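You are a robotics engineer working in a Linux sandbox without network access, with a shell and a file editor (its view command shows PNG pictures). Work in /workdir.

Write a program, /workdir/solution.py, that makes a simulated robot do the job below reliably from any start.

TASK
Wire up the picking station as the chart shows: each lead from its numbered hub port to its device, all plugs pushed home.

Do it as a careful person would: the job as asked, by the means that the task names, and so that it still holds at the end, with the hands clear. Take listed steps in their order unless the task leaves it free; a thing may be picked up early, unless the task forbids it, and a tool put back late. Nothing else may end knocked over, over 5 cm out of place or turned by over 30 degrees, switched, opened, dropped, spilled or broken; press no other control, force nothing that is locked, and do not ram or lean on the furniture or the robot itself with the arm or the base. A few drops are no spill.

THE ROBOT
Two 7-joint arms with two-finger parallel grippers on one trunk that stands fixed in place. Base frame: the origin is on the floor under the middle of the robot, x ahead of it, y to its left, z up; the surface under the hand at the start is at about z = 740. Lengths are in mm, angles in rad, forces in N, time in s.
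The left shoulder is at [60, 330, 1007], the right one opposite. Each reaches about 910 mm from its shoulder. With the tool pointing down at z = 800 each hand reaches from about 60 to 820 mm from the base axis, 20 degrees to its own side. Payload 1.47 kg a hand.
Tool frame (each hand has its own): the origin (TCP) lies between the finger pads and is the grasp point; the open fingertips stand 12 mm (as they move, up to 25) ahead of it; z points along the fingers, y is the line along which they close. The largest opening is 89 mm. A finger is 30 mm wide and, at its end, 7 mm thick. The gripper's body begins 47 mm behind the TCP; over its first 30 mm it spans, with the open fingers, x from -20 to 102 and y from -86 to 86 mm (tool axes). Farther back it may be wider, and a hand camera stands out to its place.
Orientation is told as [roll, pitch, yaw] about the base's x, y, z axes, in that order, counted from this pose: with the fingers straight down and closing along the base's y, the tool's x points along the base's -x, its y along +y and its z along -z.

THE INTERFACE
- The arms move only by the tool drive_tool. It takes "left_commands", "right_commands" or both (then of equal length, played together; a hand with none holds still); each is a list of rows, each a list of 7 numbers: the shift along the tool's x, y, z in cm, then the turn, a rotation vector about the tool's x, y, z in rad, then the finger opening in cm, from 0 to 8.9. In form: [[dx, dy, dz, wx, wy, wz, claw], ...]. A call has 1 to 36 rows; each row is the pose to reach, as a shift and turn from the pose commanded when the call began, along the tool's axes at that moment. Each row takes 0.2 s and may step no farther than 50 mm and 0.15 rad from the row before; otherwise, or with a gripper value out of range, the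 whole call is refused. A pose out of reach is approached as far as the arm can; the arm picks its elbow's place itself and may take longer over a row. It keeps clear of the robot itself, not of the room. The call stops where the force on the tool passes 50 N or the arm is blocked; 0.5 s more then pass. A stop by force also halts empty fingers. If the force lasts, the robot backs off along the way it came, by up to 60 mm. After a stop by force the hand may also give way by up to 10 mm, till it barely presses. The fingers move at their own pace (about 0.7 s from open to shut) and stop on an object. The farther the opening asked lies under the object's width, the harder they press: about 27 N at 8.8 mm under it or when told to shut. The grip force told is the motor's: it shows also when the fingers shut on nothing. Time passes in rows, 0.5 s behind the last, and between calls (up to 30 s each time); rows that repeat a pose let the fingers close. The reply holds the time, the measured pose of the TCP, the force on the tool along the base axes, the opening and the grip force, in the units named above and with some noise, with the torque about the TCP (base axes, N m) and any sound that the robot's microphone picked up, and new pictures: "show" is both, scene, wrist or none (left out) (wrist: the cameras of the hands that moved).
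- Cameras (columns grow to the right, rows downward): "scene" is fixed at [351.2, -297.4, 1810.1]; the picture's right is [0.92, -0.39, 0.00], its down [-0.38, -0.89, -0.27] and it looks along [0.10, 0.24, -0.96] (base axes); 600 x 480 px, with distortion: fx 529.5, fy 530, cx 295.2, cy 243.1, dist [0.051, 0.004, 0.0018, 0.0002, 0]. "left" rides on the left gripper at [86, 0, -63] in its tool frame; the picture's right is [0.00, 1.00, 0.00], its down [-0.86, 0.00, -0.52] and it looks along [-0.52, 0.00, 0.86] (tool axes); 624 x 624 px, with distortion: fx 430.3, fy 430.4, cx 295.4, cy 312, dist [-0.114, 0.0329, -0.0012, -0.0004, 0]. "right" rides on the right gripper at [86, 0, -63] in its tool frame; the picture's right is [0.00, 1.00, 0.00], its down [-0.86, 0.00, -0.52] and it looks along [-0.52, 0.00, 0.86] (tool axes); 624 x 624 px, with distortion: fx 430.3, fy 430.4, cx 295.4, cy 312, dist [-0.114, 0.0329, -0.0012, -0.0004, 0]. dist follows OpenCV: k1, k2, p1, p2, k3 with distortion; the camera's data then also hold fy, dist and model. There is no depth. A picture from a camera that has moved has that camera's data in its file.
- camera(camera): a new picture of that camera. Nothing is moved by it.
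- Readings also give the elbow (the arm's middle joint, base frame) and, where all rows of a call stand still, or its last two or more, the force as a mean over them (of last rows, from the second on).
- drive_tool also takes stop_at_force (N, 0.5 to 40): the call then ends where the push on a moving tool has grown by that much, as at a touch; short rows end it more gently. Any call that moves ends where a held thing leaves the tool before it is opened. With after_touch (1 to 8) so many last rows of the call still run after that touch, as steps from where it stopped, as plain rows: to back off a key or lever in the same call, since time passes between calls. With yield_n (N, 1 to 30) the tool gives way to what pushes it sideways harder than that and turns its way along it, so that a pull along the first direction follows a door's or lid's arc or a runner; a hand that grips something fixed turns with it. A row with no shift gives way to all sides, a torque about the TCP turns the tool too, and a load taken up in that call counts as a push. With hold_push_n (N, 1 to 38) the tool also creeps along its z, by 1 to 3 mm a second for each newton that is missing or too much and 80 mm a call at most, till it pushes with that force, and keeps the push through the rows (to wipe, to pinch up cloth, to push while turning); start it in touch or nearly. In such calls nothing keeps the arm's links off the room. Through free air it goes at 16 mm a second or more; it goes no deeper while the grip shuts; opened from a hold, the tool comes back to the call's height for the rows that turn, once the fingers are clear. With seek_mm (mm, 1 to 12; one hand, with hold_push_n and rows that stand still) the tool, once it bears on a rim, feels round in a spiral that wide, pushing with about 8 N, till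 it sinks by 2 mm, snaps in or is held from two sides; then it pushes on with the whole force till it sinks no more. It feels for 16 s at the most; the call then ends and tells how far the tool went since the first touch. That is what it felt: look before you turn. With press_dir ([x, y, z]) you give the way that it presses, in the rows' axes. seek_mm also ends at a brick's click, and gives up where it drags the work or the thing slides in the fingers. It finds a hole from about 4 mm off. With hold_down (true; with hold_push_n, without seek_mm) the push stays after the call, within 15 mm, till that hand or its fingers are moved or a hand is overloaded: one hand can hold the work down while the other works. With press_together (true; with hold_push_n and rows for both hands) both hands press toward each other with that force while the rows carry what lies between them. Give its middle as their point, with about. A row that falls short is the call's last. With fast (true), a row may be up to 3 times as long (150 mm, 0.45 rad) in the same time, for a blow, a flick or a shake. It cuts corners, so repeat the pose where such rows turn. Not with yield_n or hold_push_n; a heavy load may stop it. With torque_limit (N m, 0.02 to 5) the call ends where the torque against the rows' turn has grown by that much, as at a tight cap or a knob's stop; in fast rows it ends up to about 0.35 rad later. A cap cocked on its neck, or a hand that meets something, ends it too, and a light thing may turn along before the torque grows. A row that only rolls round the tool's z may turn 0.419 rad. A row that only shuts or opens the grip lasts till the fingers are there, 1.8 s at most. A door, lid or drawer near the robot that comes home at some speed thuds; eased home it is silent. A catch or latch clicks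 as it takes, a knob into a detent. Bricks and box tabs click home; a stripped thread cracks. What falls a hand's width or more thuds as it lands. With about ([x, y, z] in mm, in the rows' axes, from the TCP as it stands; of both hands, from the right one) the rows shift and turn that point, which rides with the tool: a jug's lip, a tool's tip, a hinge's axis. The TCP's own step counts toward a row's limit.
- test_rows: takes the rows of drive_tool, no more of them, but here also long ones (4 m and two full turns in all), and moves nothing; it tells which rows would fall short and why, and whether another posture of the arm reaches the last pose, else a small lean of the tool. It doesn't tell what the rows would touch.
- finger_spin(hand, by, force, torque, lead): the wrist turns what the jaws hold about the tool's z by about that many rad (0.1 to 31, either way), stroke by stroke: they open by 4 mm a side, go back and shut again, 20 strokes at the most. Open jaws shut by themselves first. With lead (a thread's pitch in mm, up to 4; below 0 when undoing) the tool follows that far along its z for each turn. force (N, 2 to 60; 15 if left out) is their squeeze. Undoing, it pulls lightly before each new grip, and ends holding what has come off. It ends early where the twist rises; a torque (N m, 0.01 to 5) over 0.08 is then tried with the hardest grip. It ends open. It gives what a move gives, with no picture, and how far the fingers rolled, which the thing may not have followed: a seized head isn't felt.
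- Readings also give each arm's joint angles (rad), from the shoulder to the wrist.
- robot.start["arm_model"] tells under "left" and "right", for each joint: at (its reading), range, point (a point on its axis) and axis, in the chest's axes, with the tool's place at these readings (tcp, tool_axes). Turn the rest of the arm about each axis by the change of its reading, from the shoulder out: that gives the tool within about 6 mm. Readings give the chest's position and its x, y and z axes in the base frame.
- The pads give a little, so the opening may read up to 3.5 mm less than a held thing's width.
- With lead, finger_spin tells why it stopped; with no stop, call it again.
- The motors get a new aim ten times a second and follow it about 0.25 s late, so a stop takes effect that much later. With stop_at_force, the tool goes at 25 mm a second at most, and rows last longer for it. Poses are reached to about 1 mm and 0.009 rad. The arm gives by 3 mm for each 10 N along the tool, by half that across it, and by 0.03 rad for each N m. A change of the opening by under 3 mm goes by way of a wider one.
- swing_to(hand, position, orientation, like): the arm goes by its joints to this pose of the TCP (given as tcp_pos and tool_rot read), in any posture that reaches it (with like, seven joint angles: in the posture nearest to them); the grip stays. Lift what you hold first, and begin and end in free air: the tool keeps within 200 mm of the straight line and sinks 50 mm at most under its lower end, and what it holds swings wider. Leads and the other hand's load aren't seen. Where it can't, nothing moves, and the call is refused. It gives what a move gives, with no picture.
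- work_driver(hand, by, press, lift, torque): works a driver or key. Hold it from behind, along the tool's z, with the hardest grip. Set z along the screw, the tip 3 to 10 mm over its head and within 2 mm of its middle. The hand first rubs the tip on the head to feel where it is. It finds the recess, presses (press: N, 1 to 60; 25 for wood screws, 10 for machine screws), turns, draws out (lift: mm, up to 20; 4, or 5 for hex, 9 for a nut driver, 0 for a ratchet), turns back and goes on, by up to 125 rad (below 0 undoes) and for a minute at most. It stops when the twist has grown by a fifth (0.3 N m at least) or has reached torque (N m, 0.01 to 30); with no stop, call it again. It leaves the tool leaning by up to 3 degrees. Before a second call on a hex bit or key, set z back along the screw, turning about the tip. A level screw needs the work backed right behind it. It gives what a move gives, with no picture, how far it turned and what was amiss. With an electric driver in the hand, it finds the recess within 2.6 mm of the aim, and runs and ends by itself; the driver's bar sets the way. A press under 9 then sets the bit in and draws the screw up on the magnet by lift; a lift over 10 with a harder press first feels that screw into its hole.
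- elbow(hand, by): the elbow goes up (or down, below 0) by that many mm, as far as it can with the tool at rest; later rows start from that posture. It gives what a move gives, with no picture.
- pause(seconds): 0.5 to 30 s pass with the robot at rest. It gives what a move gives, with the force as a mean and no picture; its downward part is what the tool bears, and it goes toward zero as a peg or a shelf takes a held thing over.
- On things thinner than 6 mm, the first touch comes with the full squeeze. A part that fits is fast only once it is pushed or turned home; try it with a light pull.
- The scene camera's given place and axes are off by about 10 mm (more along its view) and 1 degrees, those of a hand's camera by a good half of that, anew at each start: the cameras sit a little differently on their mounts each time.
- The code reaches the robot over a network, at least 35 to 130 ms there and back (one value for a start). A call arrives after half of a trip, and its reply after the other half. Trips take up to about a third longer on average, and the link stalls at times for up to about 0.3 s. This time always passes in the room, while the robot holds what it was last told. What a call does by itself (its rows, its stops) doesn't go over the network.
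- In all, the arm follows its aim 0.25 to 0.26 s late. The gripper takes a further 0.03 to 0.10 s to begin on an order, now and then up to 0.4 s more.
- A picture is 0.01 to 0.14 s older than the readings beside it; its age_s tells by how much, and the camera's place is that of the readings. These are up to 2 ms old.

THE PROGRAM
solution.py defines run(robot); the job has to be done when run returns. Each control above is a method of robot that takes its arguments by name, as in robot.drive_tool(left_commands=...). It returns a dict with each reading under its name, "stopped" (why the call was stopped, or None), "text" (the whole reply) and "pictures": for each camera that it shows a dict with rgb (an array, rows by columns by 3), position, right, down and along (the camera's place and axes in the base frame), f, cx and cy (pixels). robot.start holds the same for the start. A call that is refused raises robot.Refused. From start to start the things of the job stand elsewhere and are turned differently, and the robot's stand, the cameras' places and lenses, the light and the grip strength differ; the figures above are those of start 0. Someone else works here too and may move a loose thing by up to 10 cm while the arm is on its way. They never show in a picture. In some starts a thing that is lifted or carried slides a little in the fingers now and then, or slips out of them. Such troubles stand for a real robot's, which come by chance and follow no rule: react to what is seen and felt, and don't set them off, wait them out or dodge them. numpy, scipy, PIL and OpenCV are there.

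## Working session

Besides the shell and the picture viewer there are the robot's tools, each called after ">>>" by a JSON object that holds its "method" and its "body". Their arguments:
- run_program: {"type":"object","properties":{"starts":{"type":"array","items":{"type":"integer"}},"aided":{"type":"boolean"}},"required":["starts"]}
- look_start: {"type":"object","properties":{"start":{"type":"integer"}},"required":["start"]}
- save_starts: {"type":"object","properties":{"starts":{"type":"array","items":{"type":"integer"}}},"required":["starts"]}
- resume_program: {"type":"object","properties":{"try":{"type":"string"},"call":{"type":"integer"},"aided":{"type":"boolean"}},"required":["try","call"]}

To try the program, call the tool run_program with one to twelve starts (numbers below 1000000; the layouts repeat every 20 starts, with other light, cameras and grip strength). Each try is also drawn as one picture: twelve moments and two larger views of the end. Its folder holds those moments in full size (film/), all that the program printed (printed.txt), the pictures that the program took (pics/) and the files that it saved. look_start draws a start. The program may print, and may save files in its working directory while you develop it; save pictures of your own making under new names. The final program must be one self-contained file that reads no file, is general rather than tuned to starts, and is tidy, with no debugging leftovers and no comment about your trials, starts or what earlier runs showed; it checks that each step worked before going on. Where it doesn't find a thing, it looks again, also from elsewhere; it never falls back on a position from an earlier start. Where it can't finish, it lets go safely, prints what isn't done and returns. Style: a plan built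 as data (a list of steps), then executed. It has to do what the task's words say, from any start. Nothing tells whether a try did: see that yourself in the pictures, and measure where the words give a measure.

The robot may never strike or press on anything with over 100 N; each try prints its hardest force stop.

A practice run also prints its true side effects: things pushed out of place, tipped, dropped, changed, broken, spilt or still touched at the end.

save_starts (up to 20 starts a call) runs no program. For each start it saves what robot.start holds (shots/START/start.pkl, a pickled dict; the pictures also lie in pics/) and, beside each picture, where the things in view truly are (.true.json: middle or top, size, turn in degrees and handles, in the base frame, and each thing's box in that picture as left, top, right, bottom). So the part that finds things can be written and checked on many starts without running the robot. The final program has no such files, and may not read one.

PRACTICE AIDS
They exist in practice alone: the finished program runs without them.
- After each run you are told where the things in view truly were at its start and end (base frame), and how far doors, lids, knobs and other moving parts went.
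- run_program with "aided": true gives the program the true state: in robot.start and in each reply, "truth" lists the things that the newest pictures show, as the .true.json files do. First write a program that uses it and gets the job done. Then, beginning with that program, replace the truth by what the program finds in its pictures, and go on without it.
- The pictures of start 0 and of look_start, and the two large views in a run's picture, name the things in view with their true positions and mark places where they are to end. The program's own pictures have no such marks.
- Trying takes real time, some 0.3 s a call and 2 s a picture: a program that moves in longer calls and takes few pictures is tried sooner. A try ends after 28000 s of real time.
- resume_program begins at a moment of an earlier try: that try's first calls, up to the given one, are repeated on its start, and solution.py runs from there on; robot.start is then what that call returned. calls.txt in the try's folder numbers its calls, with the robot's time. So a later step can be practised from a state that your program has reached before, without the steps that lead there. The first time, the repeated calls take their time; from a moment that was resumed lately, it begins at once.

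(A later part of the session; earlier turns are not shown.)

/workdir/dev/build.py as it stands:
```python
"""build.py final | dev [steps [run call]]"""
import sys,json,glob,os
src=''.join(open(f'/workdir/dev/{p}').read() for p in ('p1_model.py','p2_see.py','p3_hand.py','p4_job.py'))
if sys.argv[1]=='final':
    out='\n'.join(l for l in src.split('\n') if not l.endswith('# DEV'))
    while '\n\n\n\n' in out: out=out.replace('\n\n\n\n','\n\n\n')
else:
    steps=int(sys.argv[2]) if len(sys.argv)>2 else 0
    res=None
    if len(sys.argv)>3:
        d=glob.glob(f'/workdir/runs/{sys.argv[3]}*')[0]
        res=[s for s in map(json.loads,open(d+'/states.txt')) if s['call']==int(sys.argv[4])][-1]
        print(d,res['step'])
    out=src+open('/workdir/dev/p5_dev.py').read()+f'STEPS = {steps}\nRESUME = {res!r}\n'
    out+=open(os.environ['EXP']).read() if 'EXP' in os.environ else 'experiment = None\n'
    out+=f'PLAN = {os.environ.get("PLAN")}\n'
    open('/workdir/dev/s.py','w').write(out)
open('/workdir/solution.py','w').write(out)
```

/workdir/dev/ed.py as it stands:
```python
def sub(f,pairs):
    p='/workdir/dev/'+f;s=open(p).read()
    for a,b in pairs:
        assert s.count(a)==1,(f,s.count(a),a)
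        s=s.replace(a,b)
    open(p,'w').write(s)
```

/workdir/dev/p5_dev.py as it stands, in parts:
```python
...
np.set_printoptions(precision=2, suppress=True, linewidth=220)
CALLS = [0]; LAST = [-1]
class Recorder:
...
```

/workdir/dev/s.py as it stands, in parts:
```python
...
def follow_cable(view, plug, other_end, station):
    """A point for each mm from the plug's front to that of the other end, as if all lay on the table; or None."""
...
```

```bash
cd /workdir/dev; sed -n 1,320p p4_job.py
```

```text
# ---------------------------------------------------------------- the steps

SEARCH_POSES = ((330, 70, 1020, 0, -0.3, 0), (280, 160, 1020, 0, -0.4, 0), (430, 120, 1000, 0, -0.3, 0))
CALIBRATION_POSES = (  # of the left hand, in the station's frame
    (-130, 70, 100, 0, -0.45, 0.1), (-75, 110, 130, 0.4, 0.05, 0.2), (-120, 300, 105, 0, -0.4, 0.3),
    (-90, 230, 110, -0.3, -0.1, 1.1), (-90, 100, 108, -0.42, 0, 1.57),
    (-90, 70, 108, 0.42, 0, -1.57), (-90, 200, 110, 0.35, -0.1, -1.3),
)
CLOSE_LOOKS = (  # of the hand, from the plug: away from the camera, sideways, up
    (-10, 55, 115), (55, 0, 115), (-10, -55, 115),
)
DRAWN_FREE = (-190, 460, BODY[2], 0, 0, np.pi / 2)  # where the left hand drags a plug, in the station's frame
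DETOUR = 4.0     # cost of laying a plug down first
ATTEMPTS = 5     # for each socket and stage
TUGS = 3         # for each step
CROWDED, HOPELESS = 14.0, 80.0  # costs of a grip
CARRY_HEIGHT = 100.0
PUSH = 18.0
OVERSHOOT = 15.0  # of a push's aim, so that the yielding arm builds up that force
TIPPING_ROLL = 0.95  # that lays a plug flat which stands on its edge


class Job:
    def __init__(self, robot):
        self.robot = robot
        self.hands = [Hand(robot, "left"), Hand(robot, "right")]
        self.station = None
        self.seated = {}     # socket: colour
        self.last_left = {}  # colour: how far to the left its loose plugs were last seen
        self.laid = {}       # colour: the spot where a plug was laid aside, and its socket
        self.begun = set()   # the leads whose wiring has begun
        self.failed = []     # grips that did not work in this step
        self.pinched = []    # where cables were tugged in this step
        self.tipped = 0      # how often a plug was tipped over in this step
        self.inspected = False

    # ------------------------------------------------------------ getting about

    def rest(self, hand):
        """Bring an arm to its side, into its usual posture."""
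        pose = mirrored(REST, hand.sign)
        if not hand.is_at(pose, 30):
            hand.move(*hand.route(pose))
        if not hand.is_at(pose, 30) or np.abs(hand.joints - REST_JOINTS).max() > 0.9:
            print("  swing", hand.side, hand.pose, hand.joints)  # DEV
            if hand.pose[2] < pose[2] - 80:
                hand.move(levelled(hand.pose), stop_at_force=6)
                hand.move(at_height(hand.pose, pose[2] - 80))
            if hand.pose[2] < TABLE_LEVEL + 90:
                raise Trouble(f"the {hand.side} hand does not come up from the table")
            hand.swing(pose, REST_JOINTS)

    def use(self, hand):
        """Get the other arm out of this one's way, and unwind this one if its shoulder is twisted far."""
        for other in self.hands:
            if other is not hand:
                self.rest(other)
        if np.abs(hand.joints[[0, 2]]).max() > 2:
            self.rest(hand)
        return hand

    def hand_for(self, pose):
        return self.use(min(self.hands, key=lambda hand: np.linalg.norm(hand.span(pose))))

    def see(self, hand, pose):
        """A labelled picture from this pose, without the plugs that are home."""
        view = hand.look(pose).classify(self.station)
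        for socket, colour in self.seated.items():
            corners = lattice((BOOT_END - 2, BODY[0]), (-11.5, 11.5), (-9.5, 9.5))
            view.hide(place(self.station.seat(socket), corners), colour)
        return view

    def withdraw(self, height=TRAVEL_HEIGHT - 20):
        """Let go of whatever a hand holds near the table, and lift the hands clear."""
        for hand in self.hands:
            if hand.opening == 0:
                if hand.width > 1:
                    low = at_height(hand.pose, TABLE_LEVEL + FINGER_TIP + 6)
                    hand.move(off_the_table(low, PLUG_OPENING, self.station), step=5, stop_at_force=3)
                hand.give_way(12)
                hand.grip(max(PLUG_OPENING, hand.width + 6))
            hand.rise(height)

    def park(self):
        self.withdraw(ABOVE_LEADS)
        for hand in self.hands:
            self.rest(hand)

    def recover(self, trouble):
        print(trouble)
        try:
            self.park()
        except Trouble as further:
            print(further)

    # ------------------------------------------------------------ the station

    def measure_station(self):
        for hand in self.hands:
            hand.mount = np.zeros(6)
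        self.find_station()
        self.calibrate()

    def find_station(self):
        views = (hand.view(self.robot.start) for hand in self.hands if self.station is None)
        further = (self.use(hand).look(mirrored(pose, hand.sign)) for hand in self.hands for pose in SEARCH_POSES)
        for view in itertools.chain(views, further):
            matched, station = recognise_station(view)
            print("station", matched)  # DEV
            if matched > 5.5:
                self.station = station
                return
        raise Trouble("the row of sockets was not found")

    def calibrate(self):
        """Measure the station and both cameras' mounts from close pictures of the sockets."""
        shots = []
        for hand in self.hands:
            self.use(hand)
            for pose in CALIBRATION_POSES:
                picture = hand.look(self.station.pose_at(*mirrored(pose, hand.sign))).picture
                shots.append((hand.side, picture, dark_holes(picture["rgb"])))
        frontal = shots[::len(CALIBRATION_POSES)]
        for chosen, within, leeway in ((frontal, 22, 3), (shots, 16, 10), (shots, 8, 10)):
            self.fit_station(chosen, within, leeway=leeway)
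        self.station = Station(*self.station.pose[:2], self.feel_table(), self.station.heading)
        if self.fit_station(shots, 3, leeway=0.15, wobble=0.07) > 0.6:
            raise Trouble("the sockets do not lie as expected")

    def fit_station(self, shots, within, **leeways):
        mounts = {hand.side: hand.mount for hand in self.hands}
        sightings = [(side, picture, match_holes(View(picture, mounts[side]), holes, self.station, within))
                     for side, picture, holes in shots]
        if any(np.mean([len(pairs) for side, _, pairs in sightings if side == own]) < 1.5 for own in mounts):
            raise Trouble("too few sockets were seen from close by")
        sightings = [sighting for sighting in sightings if sighting[2]]
        self.station, mounts, error = adjust(self.station, mounts, sightings, **leeways)
        print("calibration", self.station.pose * [1, 1, 1, 0, 0, 1000], round(error, 2), *[m * [1, 1, 1, 1e3, 1e3, 1e3] for m in mounts.values()], [len(s[2]) for s in sightings])  # DEV
        for hand in self.hands:
            hand.mount = mounts[hand.side]
        return error

    def feel_table(self):
        """Touch a bare spot with the fingertips. Returns the table's level."""
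        view = self.overview(-250)
        spots = place(self.station.pose, lattice(np.arange(-170, -79, 10), np.arange(-400, -99, 10), [0]))
        patch = lattice(*[np.arange(-32, 33, 2)] * 2, [0])
        taken = (view.label_at(view.project(spots[:, None] + patch)[0]) != BARE).sum(1)
        for spot in spots[taken.argsort()[:40:15]]:
            touch = np.r_[spot + [0, 0, FINGER_TIP], 0, 0, -np.pi / 2]
            hand = self.hand_for(touch)
            hand.opening = PLUG_OPENING
            hand.approach(lifted(touch, 20))
            stopped = hand.move(lifted(touch, -6), step=1.5, hold=2, stop_at_force=3)["stopped"]
            level = hand.pose[2] - FINGER_TIP
            print("  table", level, hand.force, hand.pose)  # DEV
            self.withdraw()
            if stopped and abs(level - self.station.table) < 2.5:
                return level
        raise Trouble("the table was not felt where it was seen")

    # ------------------------------------------------------------ finding loose plugs

    def overview(self, left, ahead=70, up=260):
        """Look out over the table from above the sockets."""
        pose = self.station.pose_at(-ahead, left, up, yaw=np.pi)
        hand = self.hand_for(pose)
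        hand.opening = WIDE_OPEN
        return self.see(hand, pose)

    def sightings(self, colour):
        """Yield (plugs, view) for each overview that shows loose plugs of this colour, doubtful ones late."""
        first = self.last_left.get(colour, midway(colour))
        lefts = [first, *sorted((-400, -200, 0, 200, 400), key=lambda left: abs(left - first))]
        for ahead, up in ((70, 260), (170, 200)):
            doubtful = []
            for left in lefts:
                view = self.overview(left, ahead, up)
                plugs = find_plugs(view, colour, self.station)
                seen_at = self.station.local(plugs[0].pose[:3])[1] if plugs else left
                if abs(seen_at - left) > 150:
                    view = self.overview(np.clip(seen_at, -400, 400), ahead, up)
                    plugs = find_plugs(view, colour, self.station)
                self.report("overview", plugs, view)  # DEV
                if plugs and min(map(self.doubt, plugs)) < DOUBTFUL:
                    yield plugs, view
                elif plugs:
                    doubtful.append((plugs, view))
            yield from sorted(doubtful, key=lambda sighting: min(map(self.doubt, sighting[0])))

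    def doubt(self, plug):
        """A plug's misfit, and more for each grip that failed at its place."""
        return plug.misfit + 0.07 * sum(plug.gap(grip.spot) < 10 for grip in self.failed)

    def examine(self, plug):
        """Measure a plug from close by. Returns it with the clutter around it, or None if it is not there."""
        hand = self.hand_for(np.r_[plug.pose[:2], self.station.table + 60, 0, 0, 0])
        hand.opening = PLUG_OPENING
        yaw = hand.middle_yaw(plug.pose)
        yaw += np.clip(wrap(plug.pose[5] + np.pi - yaw), -2.1, 2.1)
        views, corners = [], place(plug.pose, BODY_CORNERS)
        for offset in CLOSE_LOOKS:
            pose = compose(np.r_[plug.pose[:2], self.station.table, 0, 0, yaw], np.r_[offset, 0, 0, 0])
            for _ in range(12):
                if self.station.hides(corners[self.station.in_front(corners) > 2], place(pose, CAMERA)).any():
                    pose[:3] -= 7 * self.station.inward
            while self.station.clearance(place(pose, gripper_shell(hand.opening))) < 15:
                pose[:3] += [0, 0, 8] - 2 * self.station.inward
            views.append(self.see(hand, pose))
        fits = [fit for colour in CHART for fit in measure_plugs(views, colour, self.station, plug.pose)]
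        self.report("close", fits, views[-1])  # DEV
        own = [fit for fit in fits if fit.colour == plug.colour and fit.gap(plug.pose) < 45]
        if not own:
            return None
        plug = min(own, key=lambda fit: fit.misfit + max(fit.gap(plug.pose) - 10, 0) / 100)
        others = [fit for fit in fits if fit.gap(plug.pose) > 12 or fit.colour not in (plug.colour, "white")]
        return plug, clutter_around(plug, views, others + self.seated_plugs(), self.station)

    def seated_plugs(self):
        return [Plug(colour, self.station.seat(socket), 0.0) for socket, colour in self.seated.items()]

    def open_sockets(self, colour):
        return sorted((socket for socket in CHART[colour] if socket not in self.seated), key=SOCKETS.get)

    def drag(self, plug, socket):
        """From 1, where a loose lead would be dragged along behind this plug, to -1, where it would unfold."""
        loose = len(self.open_sockets(plug.colour)) == 2
        return loose * np.sin(plug.pose[5] - self.station.heading) * np.sign(SOCKETS[socket] - midway(plug.colour))

    def pair_off(self, plugs):
        """Give each plug of a lead an open socket, so that the lead's legs do not cross."""
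        colour = plugs[0].colour
        sockets = self.open_sockets(colour)
        plugs = sorted((plug for plug in plugs if plug.misfit < plugs[0].misfit + 0.2), key=self.doubt)
        if len(sockets) < 2:
            return [(plug, sockets[0]) for plug in plugs]
        spot, socket = self.laid.get(colour, (None, None))
        if socket and min(plug.gap(spot) for plug in plugs) < 35:
            plugs.sort(key=lambda plug: plug.gap(spot))
            sockets.sort(key=lambda other: other != socket)
        elif len(plugs) < 2:
            sockets.sort(key=lambda other: self.drag(plugs[0], other))
        elif plugs[0].to_the_left(plugs[1].pose) < plugs[1].to_the_left(plugs[0].pose):
            plugs.reverse()
        return list(zip(plugs, sockets))

    def locate(self, colour, sockets):
        """Find the handiest loose plug for these sockets. Returns it, its clutter, its socket and an overview."""
        def effort(pair):
            plug, socket = pair
            clutter = solid_clutter([other for other in plugs if other is not plug])
            cost = self.choose_grip(plug, clutter, socket, DETOUR)[0] + 2.2 * self.drag(*pair) + 12 * self.doubt(plug)
            ahead = self.station.in_front(plug.pose[:3])
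            return cost + ahead / 80 - max(ELBOW_ROOM - 20 - ahead, 0) / 4

        for plugs, view in self.sightings(colour):
            for plug, socket in sorted(self.pair_off(plugs), key=effort):
                found = socket in sockets and self.examine(plug)
                if found:
                    self.last_left[colour] = self.station.local(found[0].pose[:3])[1]
                    return (*found, socket, view)
        return None

    def in_the_way(self, colour):
        """Like locate, for a plug of another lead that lies where this lead is going to hang."""
        def distance(pair):
            return self.station.beside_loop(colour, pair[0].pose[:3])

        view = self.overview(midway(colour))
        leads = [find_plugs(view, other, self.station) for other in CHART
                 if other != colour and self.open_sockets(other)]
        self.report("room", sum(leads, []), view)  # DEV
        for plug, socket in sorted((pair for plugs in leads if plugs for pair in self.pair_off(plugs)), key=distance):
            found = self.doubt(plug) < DOUBTFUL and distance((plug, socket)) < 1.05 and self.examine(plug)
            if found:
                return (*found, socket, view)
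        return None

    def follow(self, plug, view):
        """The course of this plug's lead, or None, with the overview that shows it."""
        ends = [self.station.seat(socket) for socket in CHART[plug.colour] if socket in self.seated]
        ends += [twin.pose for twin in find_plugs(view, plug.colour, self.station) if twin.gap(plug.pose) > 13.5]
        if not ends:
            return None, view
        cable = follow_cable(view, plug, ends[0], self.station)
        if cable is None:
            lefts = self.station.local([plug.pose[:3], place(plug.pose, [-220, 0, 0]), ends[0][:3]])[:, 1]
            view = self.overview(np.clip((lefts.min() + lefts.max()) / 2, -400, 400), up=310)
            cable = follow_cable(view, plug, ends[0], self.station)
        return cable, view

    # ------------------------------------------------------------ handling loose plugs

    def choose_grip(self, plug, clutter, socket, detour):
        """The least cost, its grip, and whether the plug is to go straight into the socket with that grip."""
        seat = self.station.seat(socket)
        best = (np.inf, None, False)
        for grip in grips_for(plug, self.hands, clutter, self.station):
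            cost = grip.cost + 1.5 * sum(map(grip.likeness, self.failed))
            if cost + detour < best[0]:
                best = (cost + detour, grip, False)
            cost += grip.hand.strain(seat)
            if cost < best[0] and grip.plugs_in(plug, seat, self.station):
                best = (cost, grip, True)
        return best

    def pick(self, plug, grip):
        """Shut the fingers on the plug. Returns its pose in the hand."""
        hand = self.use(grip.hand)
        hand.opening = grip.hold.opening
        hand.approach(backed_off(grip.pose, 20))
        stopped = hand.move(grip.pose, step=5, hold=1, stop_at_force=6)["stopped"]
        if not stopped and not hand.is_at(grip.pose, 2.5):
            hand.move(grip.pose, hold=1, stop_at_force=4)
        if not hand.is_at(grip.pose, 2.5):
            raise Trouble("the fingers did not get down beside the plug")
        hand.settle(grip.pose)
        hand.grip(0)
        print("  gripped", hand.pose - hand.wound(grip.pose), hand.width, hand.force)  # DEV
        least, most = WIDTHS[grip.hold.part]
```

```bash
cd /workdir/dev; sed -n 321,620p p4_job.py
```

```text
        if not least < hand.width < most:
            width = hand.width
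            hand.grip(grip.hold.opening)
            raise Trouble(f"the fingers shut to {width:.0f} mm, not on the plug's {grip.hold.part}")
        held = grip.held(plug, hand.pose)
        if grip.hold.part == "sides" and hand.width > SQUARE_GRIP:  # off the table, the plug turns flat to the fingers
            hand.move(lifted(hand.pose, 10), step=5, hold=3, stop_at_force=6)
            print("  squared", hand.width)  # DEV
        return held

    def carry(self, hand, target, level):
        """Bring the hand with its plug over the target, at this level or above, without tugging at the cable."""
        width, shell = hand.width, gripper_shell(PLUG_OPENING)
        way = np.linspace(hand.pose, hand.wound(target), 20)
        while level < TABLE_LEVEL + TRAVEL_HEIGHT and any(
                self.station.clearance(place(at_height(pose, level), shell)) < 4 for pose in way):
            level += 10
        hand.go(at_height(hand.pose, level), at_height(target, level), step=15, hold=1, stop_at_force=6)
        if hand.width < min(width, 2 * BODY[1]) - 2:
            raise Trouble("the plug slipped out of the fingers")

    def put_down(self, hand, target, opening):
        """Carry the held plug low to where the hand is at the target, and let go."""
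        self.carry(hand, target, max(hand.pose[2], target[2] + 25))
        hand.move(lifted(target, 8), step=10, stop_at_force=4)
        hand.move(target, step=3, stop_at_force=3)
        hand.grip(opening)
        hand.move(backed_off(hand.pose, 18), step=6, stop_at_force=6)

    def lay_aside(self, plug, grip, held, socket, view, roll):
        """Lay the held plug down in the open, rolled by so much, where it can be taken for its socket."""
        hand, seat = grip.hand, self.station.seat(socket)
        opening = min(grip.hold.opening, hand.width + 8)
        for spot in free_spots(plug, view, self.station, self.begun)[:1000]:
            target = off_the_table(compose(spot + [0, 0, 0, roll, 0, 0], invert(held)), opening, self.station)
            handy = any(other.carries(compose(spot, HALF_TURN), compose(seat, HALF_TURN)) for other in self.hands)
            if (handy and hand.carries(grip.pose, target)
                    and self.station.clearance(place(target, gripper_shell(opening))) > 5):
                print("  lay aside at", self.station.local(spot[:3]), spot[5], roll)  # DEV
                self.laid[plug.colour] = spot, socket
                return self.put_down(hand, target, opening)
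        raise Trouble("there is no free place to lay the plug")

    def slide_out(self, plug, grip):
        """Slide the held plug away from the station. The fingers push the lead's other plug along."""
        by = ELBOW_ROOM - self.station.in_front(plug.pose[:3])
        grip.hand.move(lifted(grip.pose, 1) - np.r_[by * self.station.inward, 0, 0, 0], step=5, stop_at_force=5)
        grip.hand.grip(grip.hold.opening)
        grip.hand.move(backed_off(grip.hand.pose, 18), step=6, stop_at_force=6)

    def tug(self, colour, courses, view):
        """Draw a plug back past the crossing on one of these courses. Returns whether there was a way to do it."""
        tugs = [tug for course in courses for tug in tugs_for(*course, colour, view, self.hands, self.station)
                if all(np.linalg.norm(tug.first[:2] - spot) > 20 for spot in self.pinched)]
        if not tugs or len(self.pinched) >= TUGS:
            return False
        best = min(tugs, key=lambda tug: tug.cost)
        hand, first, last = best.hand, best.first, best.last
        self.pinched.append(first[:2])
        print("  tug", round(best.cost, 1), hand.side, self.station.local(first[:3]), self.station.local(last[:3]), first[5])  # DEV
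        self.use(hand).opening = CABLE_OPENING
        hand.approach(lifted(first, 20))
        hand.move(first, step=5, hold=1, stop_at_force=4)
        hand.grip(0)
        print("  pinched", hand.pose - hand.wound(first), hand.width, hand.force)  # DEV
        if hand.width > 1:
            hand.move(at_height(first, last[2]), last, step=8, stop_at_force=5)
        print("  tugged", hand.pose - hand.wound(last), hand.width, hand.force)  # DEV
        self.withdraw(ABOVE_LEADS)
        return True

    def draw_out(self, plug, view):
        """Draw a plug that the fingers do not get at into the open by its cable. Returns whether that was tried."""
        cable, view = self.follow(plug, view)
        print("  draw out", cable is not None)  # DEV
        return cable is not None and self.tug(plug.colour, [(cable, 45)], view)

    def unthread(self, plug, view):
        """If this lead is threaded through a finished one, draw it back out. Returns whether that was tried."""
        colour = plug.colour
        finished = [other for other in CHART if not self.open_sockets(other) and (
            side_by_side(colour, other) or self.failed and self.station.beside_loop(other, plug.pose[:3]) < 0.85)]
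        cable, view = self.follow(plug, view) if finished else (None, view)
        if finished: print("  followed", CALLS[0], None if cable is None else {other: passes_under(view, cable, other, self.station) for other in CHART if other != colour and passes_under(view, cable, other, self.station)}, round(follow_cable.cost, 1))  # DEV
        courses = () if cable is None else (cable, cable[::-1])[:len(self.open_sockets(colour))]
        passes = [(course, passes_under(view, course, other, self.station)) for course in courses for other in finished]
        return self.tug(colour, [(course, crossings[0]) for course, crossings in passes if len(crossings) % 2], view)

    # ------------------------------------------------------------ sockets

    def push(self, hand, home):
        aim = home + np.r_[OVERSHOOT * self.station.inward, 0, 0, 0]
        return hand.move(aim, step=1.5, hold=2, stop_at_force=PUSH)

    def push_home(self, hand, home):
        """Push the held plug in, till the hand is at home or past it. Returns whether the plug snapped in."""
        reply = self.push(hand, home)
        print("  pushed", hand.pose - hand.wound(home), hand.force, reply.get("heard"), bool(reply["stopped"]))  # DEV
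        if "snap" not in reply.get("heard", "") and reply["stopped"] and hand.width > WIDTHS["sides"][0]:
            direction = self.station.inward @ turn(hand.pose[3:]) @ TOOL_AXES
            reply = hand.drive([hand.aim] * 3, hold_push_n=PUSH, seek_mm=4, press_dir=direction.tolist())
            print("  sought", hand.pose - hand.wound(home), hand.force, reply.get("heard"), reply["stopped"])  # DEV
        return "snap" in reply.get("heard", "") and (home - hand.pose)[:3] @ self.station.inward < 5

    def plug_in(self, plug, grip, held, socket):
        """Take the held plug to its socket and push it home. If that fails, put it back."""
        hand, seat = grip.hand, self.station.seat(socket)
        ready = compose(before_socket(seat, plug.colour), invert(held))
        level = self.station.table + CARRY_HEIGHT
        try:
            self.carry(hand, ready, level)
            hand.go(ready, step=10, hold=1, stop_at_force=6)
            hand.settle(ready)
            if not self.push_home(hand, compose(seat, invert(held))):
                hand.move(ready, step=5)
                hand.move(at_height(ready, level), step=15, stop_at_force=6)
                raise Trouble(f"the plug did not go into {socket}")
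        except Trouble:
            if hand.width > WIDTHS["sides"][0]:
                self.put_down(hand, lifted(grip.pose, 2), grip.hold.opening)
            raise
        self.seated[socket] = plug.colour
        hand.grip(PLUG_OPENING)
        aside = unplace(seat, compose(hand.pose, held)[:3])[1]
        self.station = Station(*self.station.pose_at(0, 0.25 * np.clip(aside, -1.5, 1.5), 0)[[0, 1, 2, 5]])

    def handle(self, plug, clutter, socket, view, detour):
        """Plug a plug in, or lay it in the open if that costs less. Returns whether it was laid down."""
        _, grip, direct = self.choose_grip(plug, clutter, socket, detour)
        if (not grip or grip.cost > CROWDED) and self.draw_out(plug, view):
            return False
        if not grip or grip.cost > HOPELESS:
            raise Trouble(f"no hand gets at the {plug.colour} plug")
        print("  grip", socket, grip.hand.side, grip.hold.part, grip.hold.spot, grip.hold.opening, grip.pose, round(grip.cost, 2), round(_, 2), direct)  # DEV
        try:
            held = self.pick(plug, grip)
            on_edge = grip.hold.part == "sides" and grip.hand.width < BODY[1] + BODY[2]
            roll = TIPPING_ROLL * (-1) ** self.tipped if on_edge and plug.colour in FLAT_TIPPED else 0
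            self.tipped += bool(roll)
            direct = direct and not roll and grip.hand.width <= SQUARE_GRIP
            if direct:
                self.plug_in(plug, grip, held, socket)
            elif grip.hold.part == "ends" and self.station.corners(plug.pose):
                self.slide_out(plug, grip)
            else:
                self.lay_aside(plug, grip, held, socket, view, roll)
            self.withdraw()
        except Trouble as trouble:
            self.failed.append(grip)
            self.recover(f"{plug.colour} lead: {trouble}")
            return False
        return not direct

    def make_room(self, colour):
        """Move other leads' plugs out from where this lead is going to hang."""
        self.begun.add(colour)
        self.failed, self.pinched = [], []
        for _ in range(4):
            found = self.open_sockets(colour) and self.in_the_way(colour)
            if not found:
                return
            self.handle(*found, detour=0)

    def wire(self, colour, sockets):
        """Plug a lead into these sockets. The more often a plug was laid aside, the less that is preferred."""
        self.failed, self.pinched, self.tipped = [], [], 0
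        detours = dict.fromkeys(sockets, DETOUR)
        for _ in range(ATTEMPTS * len(sockets)):
            if all(socket in self.seated for socket in sockets) or self.tipped > 2:
                return
            self.inspected = False
            found = self.locate(colour, sockets)
            if not found:
                raise Trouble(f"no loose {colour} plug was found")
            plug, _, socket, view = found
            if not self.unthread(plug, view):
                twins = twins_beside(plug, view, self.station)  # one that lies against the station is drawn away first
                cramped = any(self.station.in_front(twin.pose[:3]) < ELBOW_ROOM / 2 for twin in twins)
                detours[socket] += 1.5 * self.handle(*found, detours[socket] - cramped * DETOUR)

    def grip_in_socket(self, hand, socket, out):
        """Shut the fingers on the plug that sticks out of this socket by so much, and note if it is missing."""
        pose = compose(self.station.seat(socket), np.array([-6.5 - out, 0, 0, 0, 0.17, np.pi]))
        pose = backed_off(pose, FINGER_TIP - 4)
        self.use(hand).opening = PLUG_OPENING
        hand.approach(lifted(pose, 25))
        hand.go(pose, step=5, hold=1, stop_at_force=5)
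        hand.grip(0)
        if hand.width < WIDTHS["sides"][0]:
            del self.seated[socket]
            hand.grip(PLUG_OPENING)
            raise Trouble(f"there is no plug in {socket}")

    def press_again(self, socket, out):
        hand = self.hand_for(lifted(self.station.seat(socket), FINGER_TIP))
        self.grip_in_socket(hand, socket, out)
        pose = hand.pose  # DEV
        self.push(hand, hand.pose + np.r_[out * self.station.inward, 0, 0, 0])
        print("  pressed again", socket, hand.pose - hand.wound(pose), hand.force)  # DEV
        hand.grip(PLUG_OPENING)
        self.withdraw()

    def start_over(self, colour):
        """If only one plug of this lead would go in, take it out again and draw the whole lead free by it."""
        if len(self.open_sockets(colour)) != 1:
            return
        socket = next(socket for socket in CHART[colour] if socket in self.seated)
        seat, hand = self.station.seat(socket), max(self.hands, key=lambda hand: hand.sign * midway(colour))
        self.grip_in_socket(hand, socket, 0)
        held = compose(invert(hand.pose), seat)
        self.inspected = False
        clear = compose(before_socket(seat, colour, 12), invert(held))
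        hand.move(clear, step=2, hold=2, stop_at_force=PUSH + 7)
        print("  unplugged", socket, hand.pose - hand.wound(clear), hand.width, hand.force)  # DEV
        if not hand.is_at(clear, 8):
            hand.grip(PLUG_OPENING)
            raise Trouble(f"the plug did not come out of {socket}")
        del self.seated[socket]
        hand.go(at_height(clear, self.station.table + CARRY_HEIGHT), step=15, stop_at_force=6)
        spot = self.station.pose_at(*mirrored(DRAWN_FREE, hand.sign))
        self.put_down(hand, off_the_table(compose(spot, invert(held)), PLUG_OPENING, self.station), PLUG_OPENING)
        self.withdraw(ABOVE_LEADS)

    def inspect(self):
        """Look down on the sockets: press home what sticks out, and note what is missing."""
        if self.inspected:
            return
        checked = True
        for left in (295, 70, -70, -295):
            pose = self.station.pose_at(-85, left, 160, pitch=0.3, yaw=np.pi)
            hand = self.hand_for(pose)
            hand.opening = WIDE_OPEN
            view = hand.look(pose).classify(self.station)
            outs = {socket: sticks_out(view, colour, self.station.seat(socket))
                    for socket, colour in self.seated.items()
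                    if abs(SOCKETS[socket] - left) < 100 and SOCKETS[socket] * left > 0}
            flush = min([out for out in outs.values() if out is not None] + [1.2])
            print("  inspect", outs, CALLS[0])  # DEV
            for socket, out in outs.items():
                if out is not None and out < flush + 0.9:
                    continue
                checked = False
                try:
                    self.press_again(socket, out or 0)
                except Trouble as trouble:
                    self.recover(f"{socket}: {trouble}")
        self.inspected = checked

    def report(self, what, plugs, view):  # DEV
        print(f"  {what} #{CALLS[0]}", " ".join(f"{p.colour[:2]}{self.station.local(p.pose[:3]).round(1).tolist()}r{p.pose[3]:.2f}p{p.pose[4]:.2f}h{np.degrees(wrap(p.pose[5])):.0f}m{p.misfit:.2f}" for p in plugs))  # DEV


@dataclass(frozen=True)
class Step:
    name: str
    arguments: tuple = ()
    tries: int = 2
    vital: bool = False


def make_plan():
    """Measure the station, wire each lead and look the work over. Later rounds mend what is amiss."""
    wiring = []
    for colour, sockets in STAGES:
        if sockets == CHART[colour]:
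            wiring.append(Step("make_room", (colour,)))
        wiring.append(Step("wire", (colour, sockets)))
    wiring.append(Step("inspect"))
    freeing = [Step("start_over", (colour,)) for colour in CHART]
    return [Step("measure_station", tries=3, vital=True), *wiring * 2, *freeing, *wiring * 2, Step("park")]


def execute(job, step):
    """Returns whether the step went through."""
    for _ in range(step.tries):
        try:
            dev_step(job, step.name, step.arguments)  # DEV
            getattr(job, step.name)(*step.arguments)
            return True
        except Trouble as trouble:
            job.recover(trouble)
    return False


def run(robot):
    robot = Recorder(robot)  # DEV
    job = Job(robot)
    plan = make_plan()
    plan = dev_plan(job, plan)  # DEV
    for step in plan:
        if not execute(job, step) and step.vital:
            break
    dev_step(job, "end", ())  # DEV
    if STEPS: return print("seated", job.seated)  # DEV
    for colour, sockets in CHART.items():
        for socket in sockets:
            if socket not in job.seated:
                print(f"Not done: the {colour} lead is not plugged into {socket}")
```

```bash
cd /workdir/dev; mkdir -p old21 && cp p*.py old21/; python3 - <<'E'
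from ed import sub
sub('p5_dev.py',[("CALLS = [0]; LAST = [-1]","CALLS = [0]; LAST = [-1]; follow_cable.cost = 0")])
E
PLAN='[("start_over","green"),("wire","green",("HUB 3","ARM LINK")),("inspect",),("park",)]' python3 build.py dev 0 032_start152 415; ls ../runs | tail -8
```

```text
/workdir/runs/032_start152 ['inspect', []]
032_start138
032_start139
032_start145
032_start146
032_start152
033_start152
034_start152
035_start152
```

>>> {"method": "resume_program", "body": {"try": "runs/032_start152", "call": 415}}

```text
start 152: the program ran to its end; ended at 1637 s after 182 calls; force stops 0; side effects: none; picture: runs/036_start152/film.png
truly, at the start (base frame, mm): blue lead middle [376.0, 194.0, 742.0]; blue plug middle [285.0, 114.0, 746.0], turned 144.0 degrees; blue plug middle [320.0, 87.0, 746.0], turned 142.0 degrees; red lead middle [389.0, 269.0, 745.0]; red plug middle [425.0, 151.0, 747.0], turned -152.0 degrees; red plug middle [476.0, 183.0, 747.0], turned -146.0 degrees; green lead middle [378.0, -100.0, 742.0]; green plug middle [322.0, -211.0, 746.0], turned 169.0 degrees; green plug middle [378.0, -224.0, 747.0], turned 167.0 degrees; orange lead middle [402.0, -118.0, 743.0]; orange plug middle [421.0, 2.0, 747.0], turned -20.0 degrees; orange plug middle [461.0, -14.0, 746.0], turned -23.0 degrees; white lead middle [281.0, -418.0, 742.0]; white plug middle [296.0, -296.0, 746.0], turned -17.0 degrees; white plug middle [338.0, -309.0, 746.0], turned -17.0 degrees; yellow lead middle [422.0, -425.0, 742.0]
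truly, at the end (base frame, mm): blue lead middle [459.0, 128.0, 769.0]; blue plug middle [530.0, 285.0, 785.0], turned -90.0 degrees; red lead middle [425.0, 99.0, 759.0]; red plug middle [531.0, 195.0, 785.0], turned -90.0 degrees; green lead middle [373.0, 157.0, 757.0]; green plug middle [532.0, 105.0, 785.0], turned 90.0 degrees; green plug middle [297.0, 155.0, 749.0], turned 56.0 degrees; orange lead middle [419.0, -227.0, 760.0]; orange plug middle [531.0, -305.0, 785.0], turned -90.0 degrees; white lead middle [436.0, -259.0, 768.0]; white plug middle [533.0, -395.0, 785.0], turned -90.0 degrees; yellow lead middle [438.0, -350.0, 763.0]; yellow plug middle [531.0, -215.0, 785.0], turned -90.0 degrees; yellow plug middle [531.0, -485.0, 785.0], turned -90.0 degrees
lowed 516 {} 16.4
  grip HUB 3 right sides (-6.5, 0) 27.0 [279.34 158.08 773.9    0.     0.13  -0.61] 2.81 4.34 True
  gripped [-0.04 -0.18  0.9   0.    0.   -0.  ] 20.7 [-0.17  0.05  0.  ]
  squared 20.7
  lay aside at [-241.93  272.26    6.5 ] 2.533542452830833 0
  overview #532 gr[-250.6, 270.8, 6.5]r0.00p0.00h139m0.23
  close #535 gr[-245.8, 270.5, 12.5]r-0.58p0.19h143m0.10
  followed 535 {} 17.9
  grip HUB 3 right sides (-6.5, 0) 22 [297.56 166.59 773.98   0.2   -0.19  -0.65] 2.48 4.01 True
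  gripped [ 0.24  0.51  1.92  0.    0.   -0.  ] 15.0 [ 0.06 -0.23  2.75]
  pushed [-8.93  0.95 -0.43  0.   -0.01  0.01] [-3.  -0.3 -0.9] None True
  sought [-7.43 -4.65  1.97  0.   -0.01  0.  ] [-7.85 -0.6   0.46] None None
green lead: the plug did not go into HUB 3
  overview #556 gr[-249.7, 253.3, 6.5]r0.00p0.00h47m0.27
  close #559 gr[-246.6, 256.3, 9.2]r1.56p0.02h50m0.15
  followed 559 {} 12.5
  grip HUB 3 right sides (-6.5, 0) 22 [287.06 157.97 771.81   0.35  -0.02  -2.28] 3.8 5.33 True
  gripped [ 0.04 -0.37  1.09  0.    0.01 -0.  ] 14.8 [ 0.11 -0.15  1.12]
  lay aside at [-246.64  256.27    6.5 ] 0.8665447559072618 -0.95
   ! 567 ['right hand out of reach, approached as far as the arm can: row 6 (row 6: the arm would meet the other arm; short by 3.0 mm and 0.122 rad)']
green lead: the right hand did not get to [277.47 165.13 795.1    0.95   0.    -2.27]: out of reach
  swing right [ 381.2  -508.1  1082.1     0.      0.     -3.14] [-1.91  1.18  2.27  1.99 -0.88  1.97  0.36]
  overview #573 gr[-251.1, 254.9, 6.5]r0.00p0.00h53m0.24
  close #576 gr[-246.6, 256.1, 11.0]r1.29p-0.10h50m0.18
  followed 576 {} 12.7
  grip HUB 3 left sides (-6.5, 0) 22 [288.02 153.47 773.68  -0.2   -0.1    0.87] 3.81 5.63 True
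  gripped [ 0.68  0.03  0.02 -0.   -0.   -0.  ] 13.1 [-0.08  0.07  0.23]
  lay aside at [-246.57  256.1     6.5 ] 0.8715984145077829 0.95
== inspect () call 589 t 1612.7
  inspect {'BIN CAMERA': np.float64(-1.0), 'GRIPPER DRIVE': np.float64(-0.75), 'ARM LINK': np.float64(-1.0)} 590
  swing left [ 380.6   511.3  1078.5     0.      0.      3.14] [ 0.41 -0.53 -0.7   2.08 -0.33  1.49 -0.2 ]
  inspect {'HUB 1': np.float64(0.0), 'HUB 2': np.float64(0.0)} 593
  inspect {'HUB 6': np.float64(0.0), 'HUB 5': np.float64(0.5), 'HUB 4': np.float64(0.0)} 594
  inspect {'SIGNAL LAMP': np.float64(0.25), 'FORCE SENSOR': np.float64(0.0), 'WRIST CAMERA': np.float64(0.0)} 595
== park () call 595 t 1630.8
== end () call 597 t 1636.7
Not done: the green lead is not plugged into HUB 3
```

```bash
cd /workdir; cut -c1-230 runs/036_start152/printed.txt
```

```text
== start_over ('green',) call 415 t 1104.8
  swing right [ 379.8  -510.5  1080.5    -0.     -0.     -3.14] [ 0.7  -0.69 -0.85  2.05 -0.49  1.58 -0.03]
   heard 424 pop
  unplugged HUB 3 [ 1.  -0.3  0.7 -0.  -0.   0. ] 17.0 [-0.03  0.2   0.14]
== wire ('green', ('HUB 3', 'ARM LINK')) call 431 t 1164.9
  swing left [ 380.5   509.9  1079.9     0.      0.      3.14] [ 0.39 -0.52 -0.69  2.08 -0.32  1.49 -0.2 ]
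  overview #434 gr[-182.9, 83.8, 6.5]r0.00p0.00h-94m0.15
  close #437 gr[-182.8, 84.7, 6.5]r0.00p0.00h-95m0.10
  followed 437 None 0
  grip ARM LINK left sides (-6.5, 0) 27.0 [361.68  -7.92 767.57   0.     0.     1.48] 1.26 2.74 True
  gripped [ 0.32  0.62  0.63 -0.    0.    0.  ] 17.2 [0.21 0.   0.01]
   heard 449 snap
  pushed [ 0.81 -0.73 -0.3  -0.   -0.01 -0.  ] [-2.6 -2.3  1. ] snap True
  overview #453 
  overview #454 
  overview #457 gr[-202.7, 461.0, 6.5]r0.00p0.00h48m0.31
  close #460 gr[-201.7, 460.4, 12.1]r-0.74p0.13h60m0.10
  followed 460 {'blue': [231, 280]} 27.9
  grip HUB 3 left sides (-6.5, 0) 27.0 [340.3  358.29 773.84   0.    -0.13  -2.09] 0.76 2.58 True
  gripped [ 0.2   0.11 -0.54 -0.    0.   -0.  ] 21.3 [-0.03 -0.1  -0.11]
  squared 21.3
  lay aside at [-181.69  320.43    6.5 ] 1.0474795285471266 0
  overview #475 gr[-279.1, 311.8, 6.5]r0.00p0.00h128m0.31
  close #478 gr[-273.5, 312.2, 13.0]r-0.64p0.21h133m0.11
  followed 478 {} 19.6
  grip HUB 3 left sides (-6.5, 0) 27.0 [277.1  212.09 775.     0.2    0.04   2.32] 2.05 3.86 True
  gripped [ 0.4  -0.49  0.    0.   -0.   -0.01] 21.4 [ 0.09  0.04 -0.06]
  squared 21.4
  lay aside at [-243.48  272.21    6.5 ] 2.3214327865441344 0
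  overview #491 gr[-249.2, 272.2, 6.5]r0.00p0.00h129m0.32
  close #494 gr[-247.5, 272.3, 12.5]r-0.71p0.20h140m0.11
  followed 494 {} 20.1
  grip HUB 3 right sides (-6.5, 0) 22 [295.45 168.58 774.02   0.2   -0.2   -0.7 ] 2.62 4.15 True
  swing left [ 382.8   510.6  1077.8     0.01   -0.      3.14] [ 0.69 -0.67 -0.85  2.06 -0.48  1.57 -0.04]
  gripped [ 0.05  0.02  0.88  0.   -0.   -0.  ] 14.0 [-0.33 -0.03  1.67]
  lay aside at [-227.45  292.28    6.5 ] 1.5001846896214044 0.95
  overview #512 gr[-277.6, 262.8, 6.5]r0.00p0.00h141m0.26
  close #516 gr[-271.9, 262.3, 11.8]r-0.47p0.19h145m0.09
  followed 516 {} 16.4
  grip HUB 3 right sides (-6.5, 0) 27.0 [279.34 158.08 773.9    0.     0.13  -0.61] 2.81 4.34 True
  gripped [-0.04 -0.18  0.9   0.    0.   -0.  ] 20.7 [-0.17  0.05  0.  ]
  squared 20.7
  lay aside at [-241.93  272.26    6.5 ] 2.533542452830833 0
  overview #532 gr[-250.6, 270.8, 6.5]r0.00p0.00h139m0.23
  close #535 gr[-245.8, 270.5, 12.5]r-0.58p0.19h143m0.10
  followed 535 {} 17.9
  grip HUB 3 right sides (-6.5, 0) 22 [297.56 166.59 773.98   0.2   -0.19  -0.65] 2.48 4.01 True
  gripped [ 0.24  0.51  1.92  0.    0.   -0.  ] 15.0 [ 0.06 -0.23  2.75]
  pushed [-8.93  0.95 -0.43  0.   -0.01  0.01] [-3.  -0.3 -0.9] None True
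  sought [-7.43 -4.65  1.97  0.   -0.01  0.  ] [-7.85 -0.6   0.46] None None
green lead: the plug did not go into HUB 3
  overview #556 gr[-249.7, 253.3, 6.5]r0.00p0.00h47m0.27
  close #559 gr[-246.6, 256.3, 9.2]r1.56p0.02h50m0.15
  followed 559 {} 12.5
  grip HUB 3 right sides (-6.5, 0) 22 [287.06 157.97 771.81   0.35  -0.02  -2.28] 3.8 5.33 True
  gripped [ 0.04 -0.37  1.09  0.    0.01 -0.  ] 14.8 [ 0.11 -0.15  1.12]
  lay aside at [-246.64  256.27    6.5 ] 0.8665447559072618 -0.95
   ! 567 ['right hand out of reach, approached as far as the arm can: row 6 (row 6: the arm would meet the other arm; short by 3.0 mm and 0.122 rad)']
green lead: the right hand did not get to [277.47 165.13 795.1    0.95   0.    -2.27]: out of reach
  swing right [ 381.2  -508.1  1082.1     0.      0.     -3.14] [-1.91  1.18  2.27  1.99 -0.88  1.97  0.36]
  overview #573 gr[-251.1, 254.9, 6.5]r0.00p0.00h53m0.24
  close #576 gr[-246.6, 256.1, 11.0]r1.29p-0.10h50m0.18
  followed 576 {} 12.7
  grip HUB 3 left sides (-6.5, 0) 22 [288.02 153.47 773.68  -0.2   -0.1    0.87] 3.81 5.63 True
  gripped [ 0.68  0.03  0.02 -0.   -0.   -0.  ] 13.1 [-0.08  0.07  0.23]
  lay aside at [-246.57  256.1     6.5 ] 0.8715984145077829 0.95
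== inspect () call 589 t 1612.7
  inspect {'BIN CAMERA': np.float64(-1.0), 'GRIPPER DRIVE': np.float64(-0.75), 'ARM LINK': np.float64(-1.0)} 590
  swing left [ 380.6   511.3  1078.5     0.      0.      3.14] [ 0.41 -0.53 -0.7   2.08 -0.33  1.49 -0.2 ]
  inspect {'HUB 1': np.float64(0.0), 'HUB 2': np.float64(0.0)} 593
  inspect {'HUB 6': np.float64(0.0), 'HUB 5': np.float64(0.5), 'HUB 4': np.float64(0.0)} 594
  inspect {'SIGNAL LAMP': np.float64(0.25), 'FORCE SENSOR': np.float64(0.0), 'WRIST CAMERA': np.float64(0.0)} 595
== park () call 595 t 1630.8
== end () call 597 t 1636.7
Not done: the green lead is not plugged into HUB 3
```

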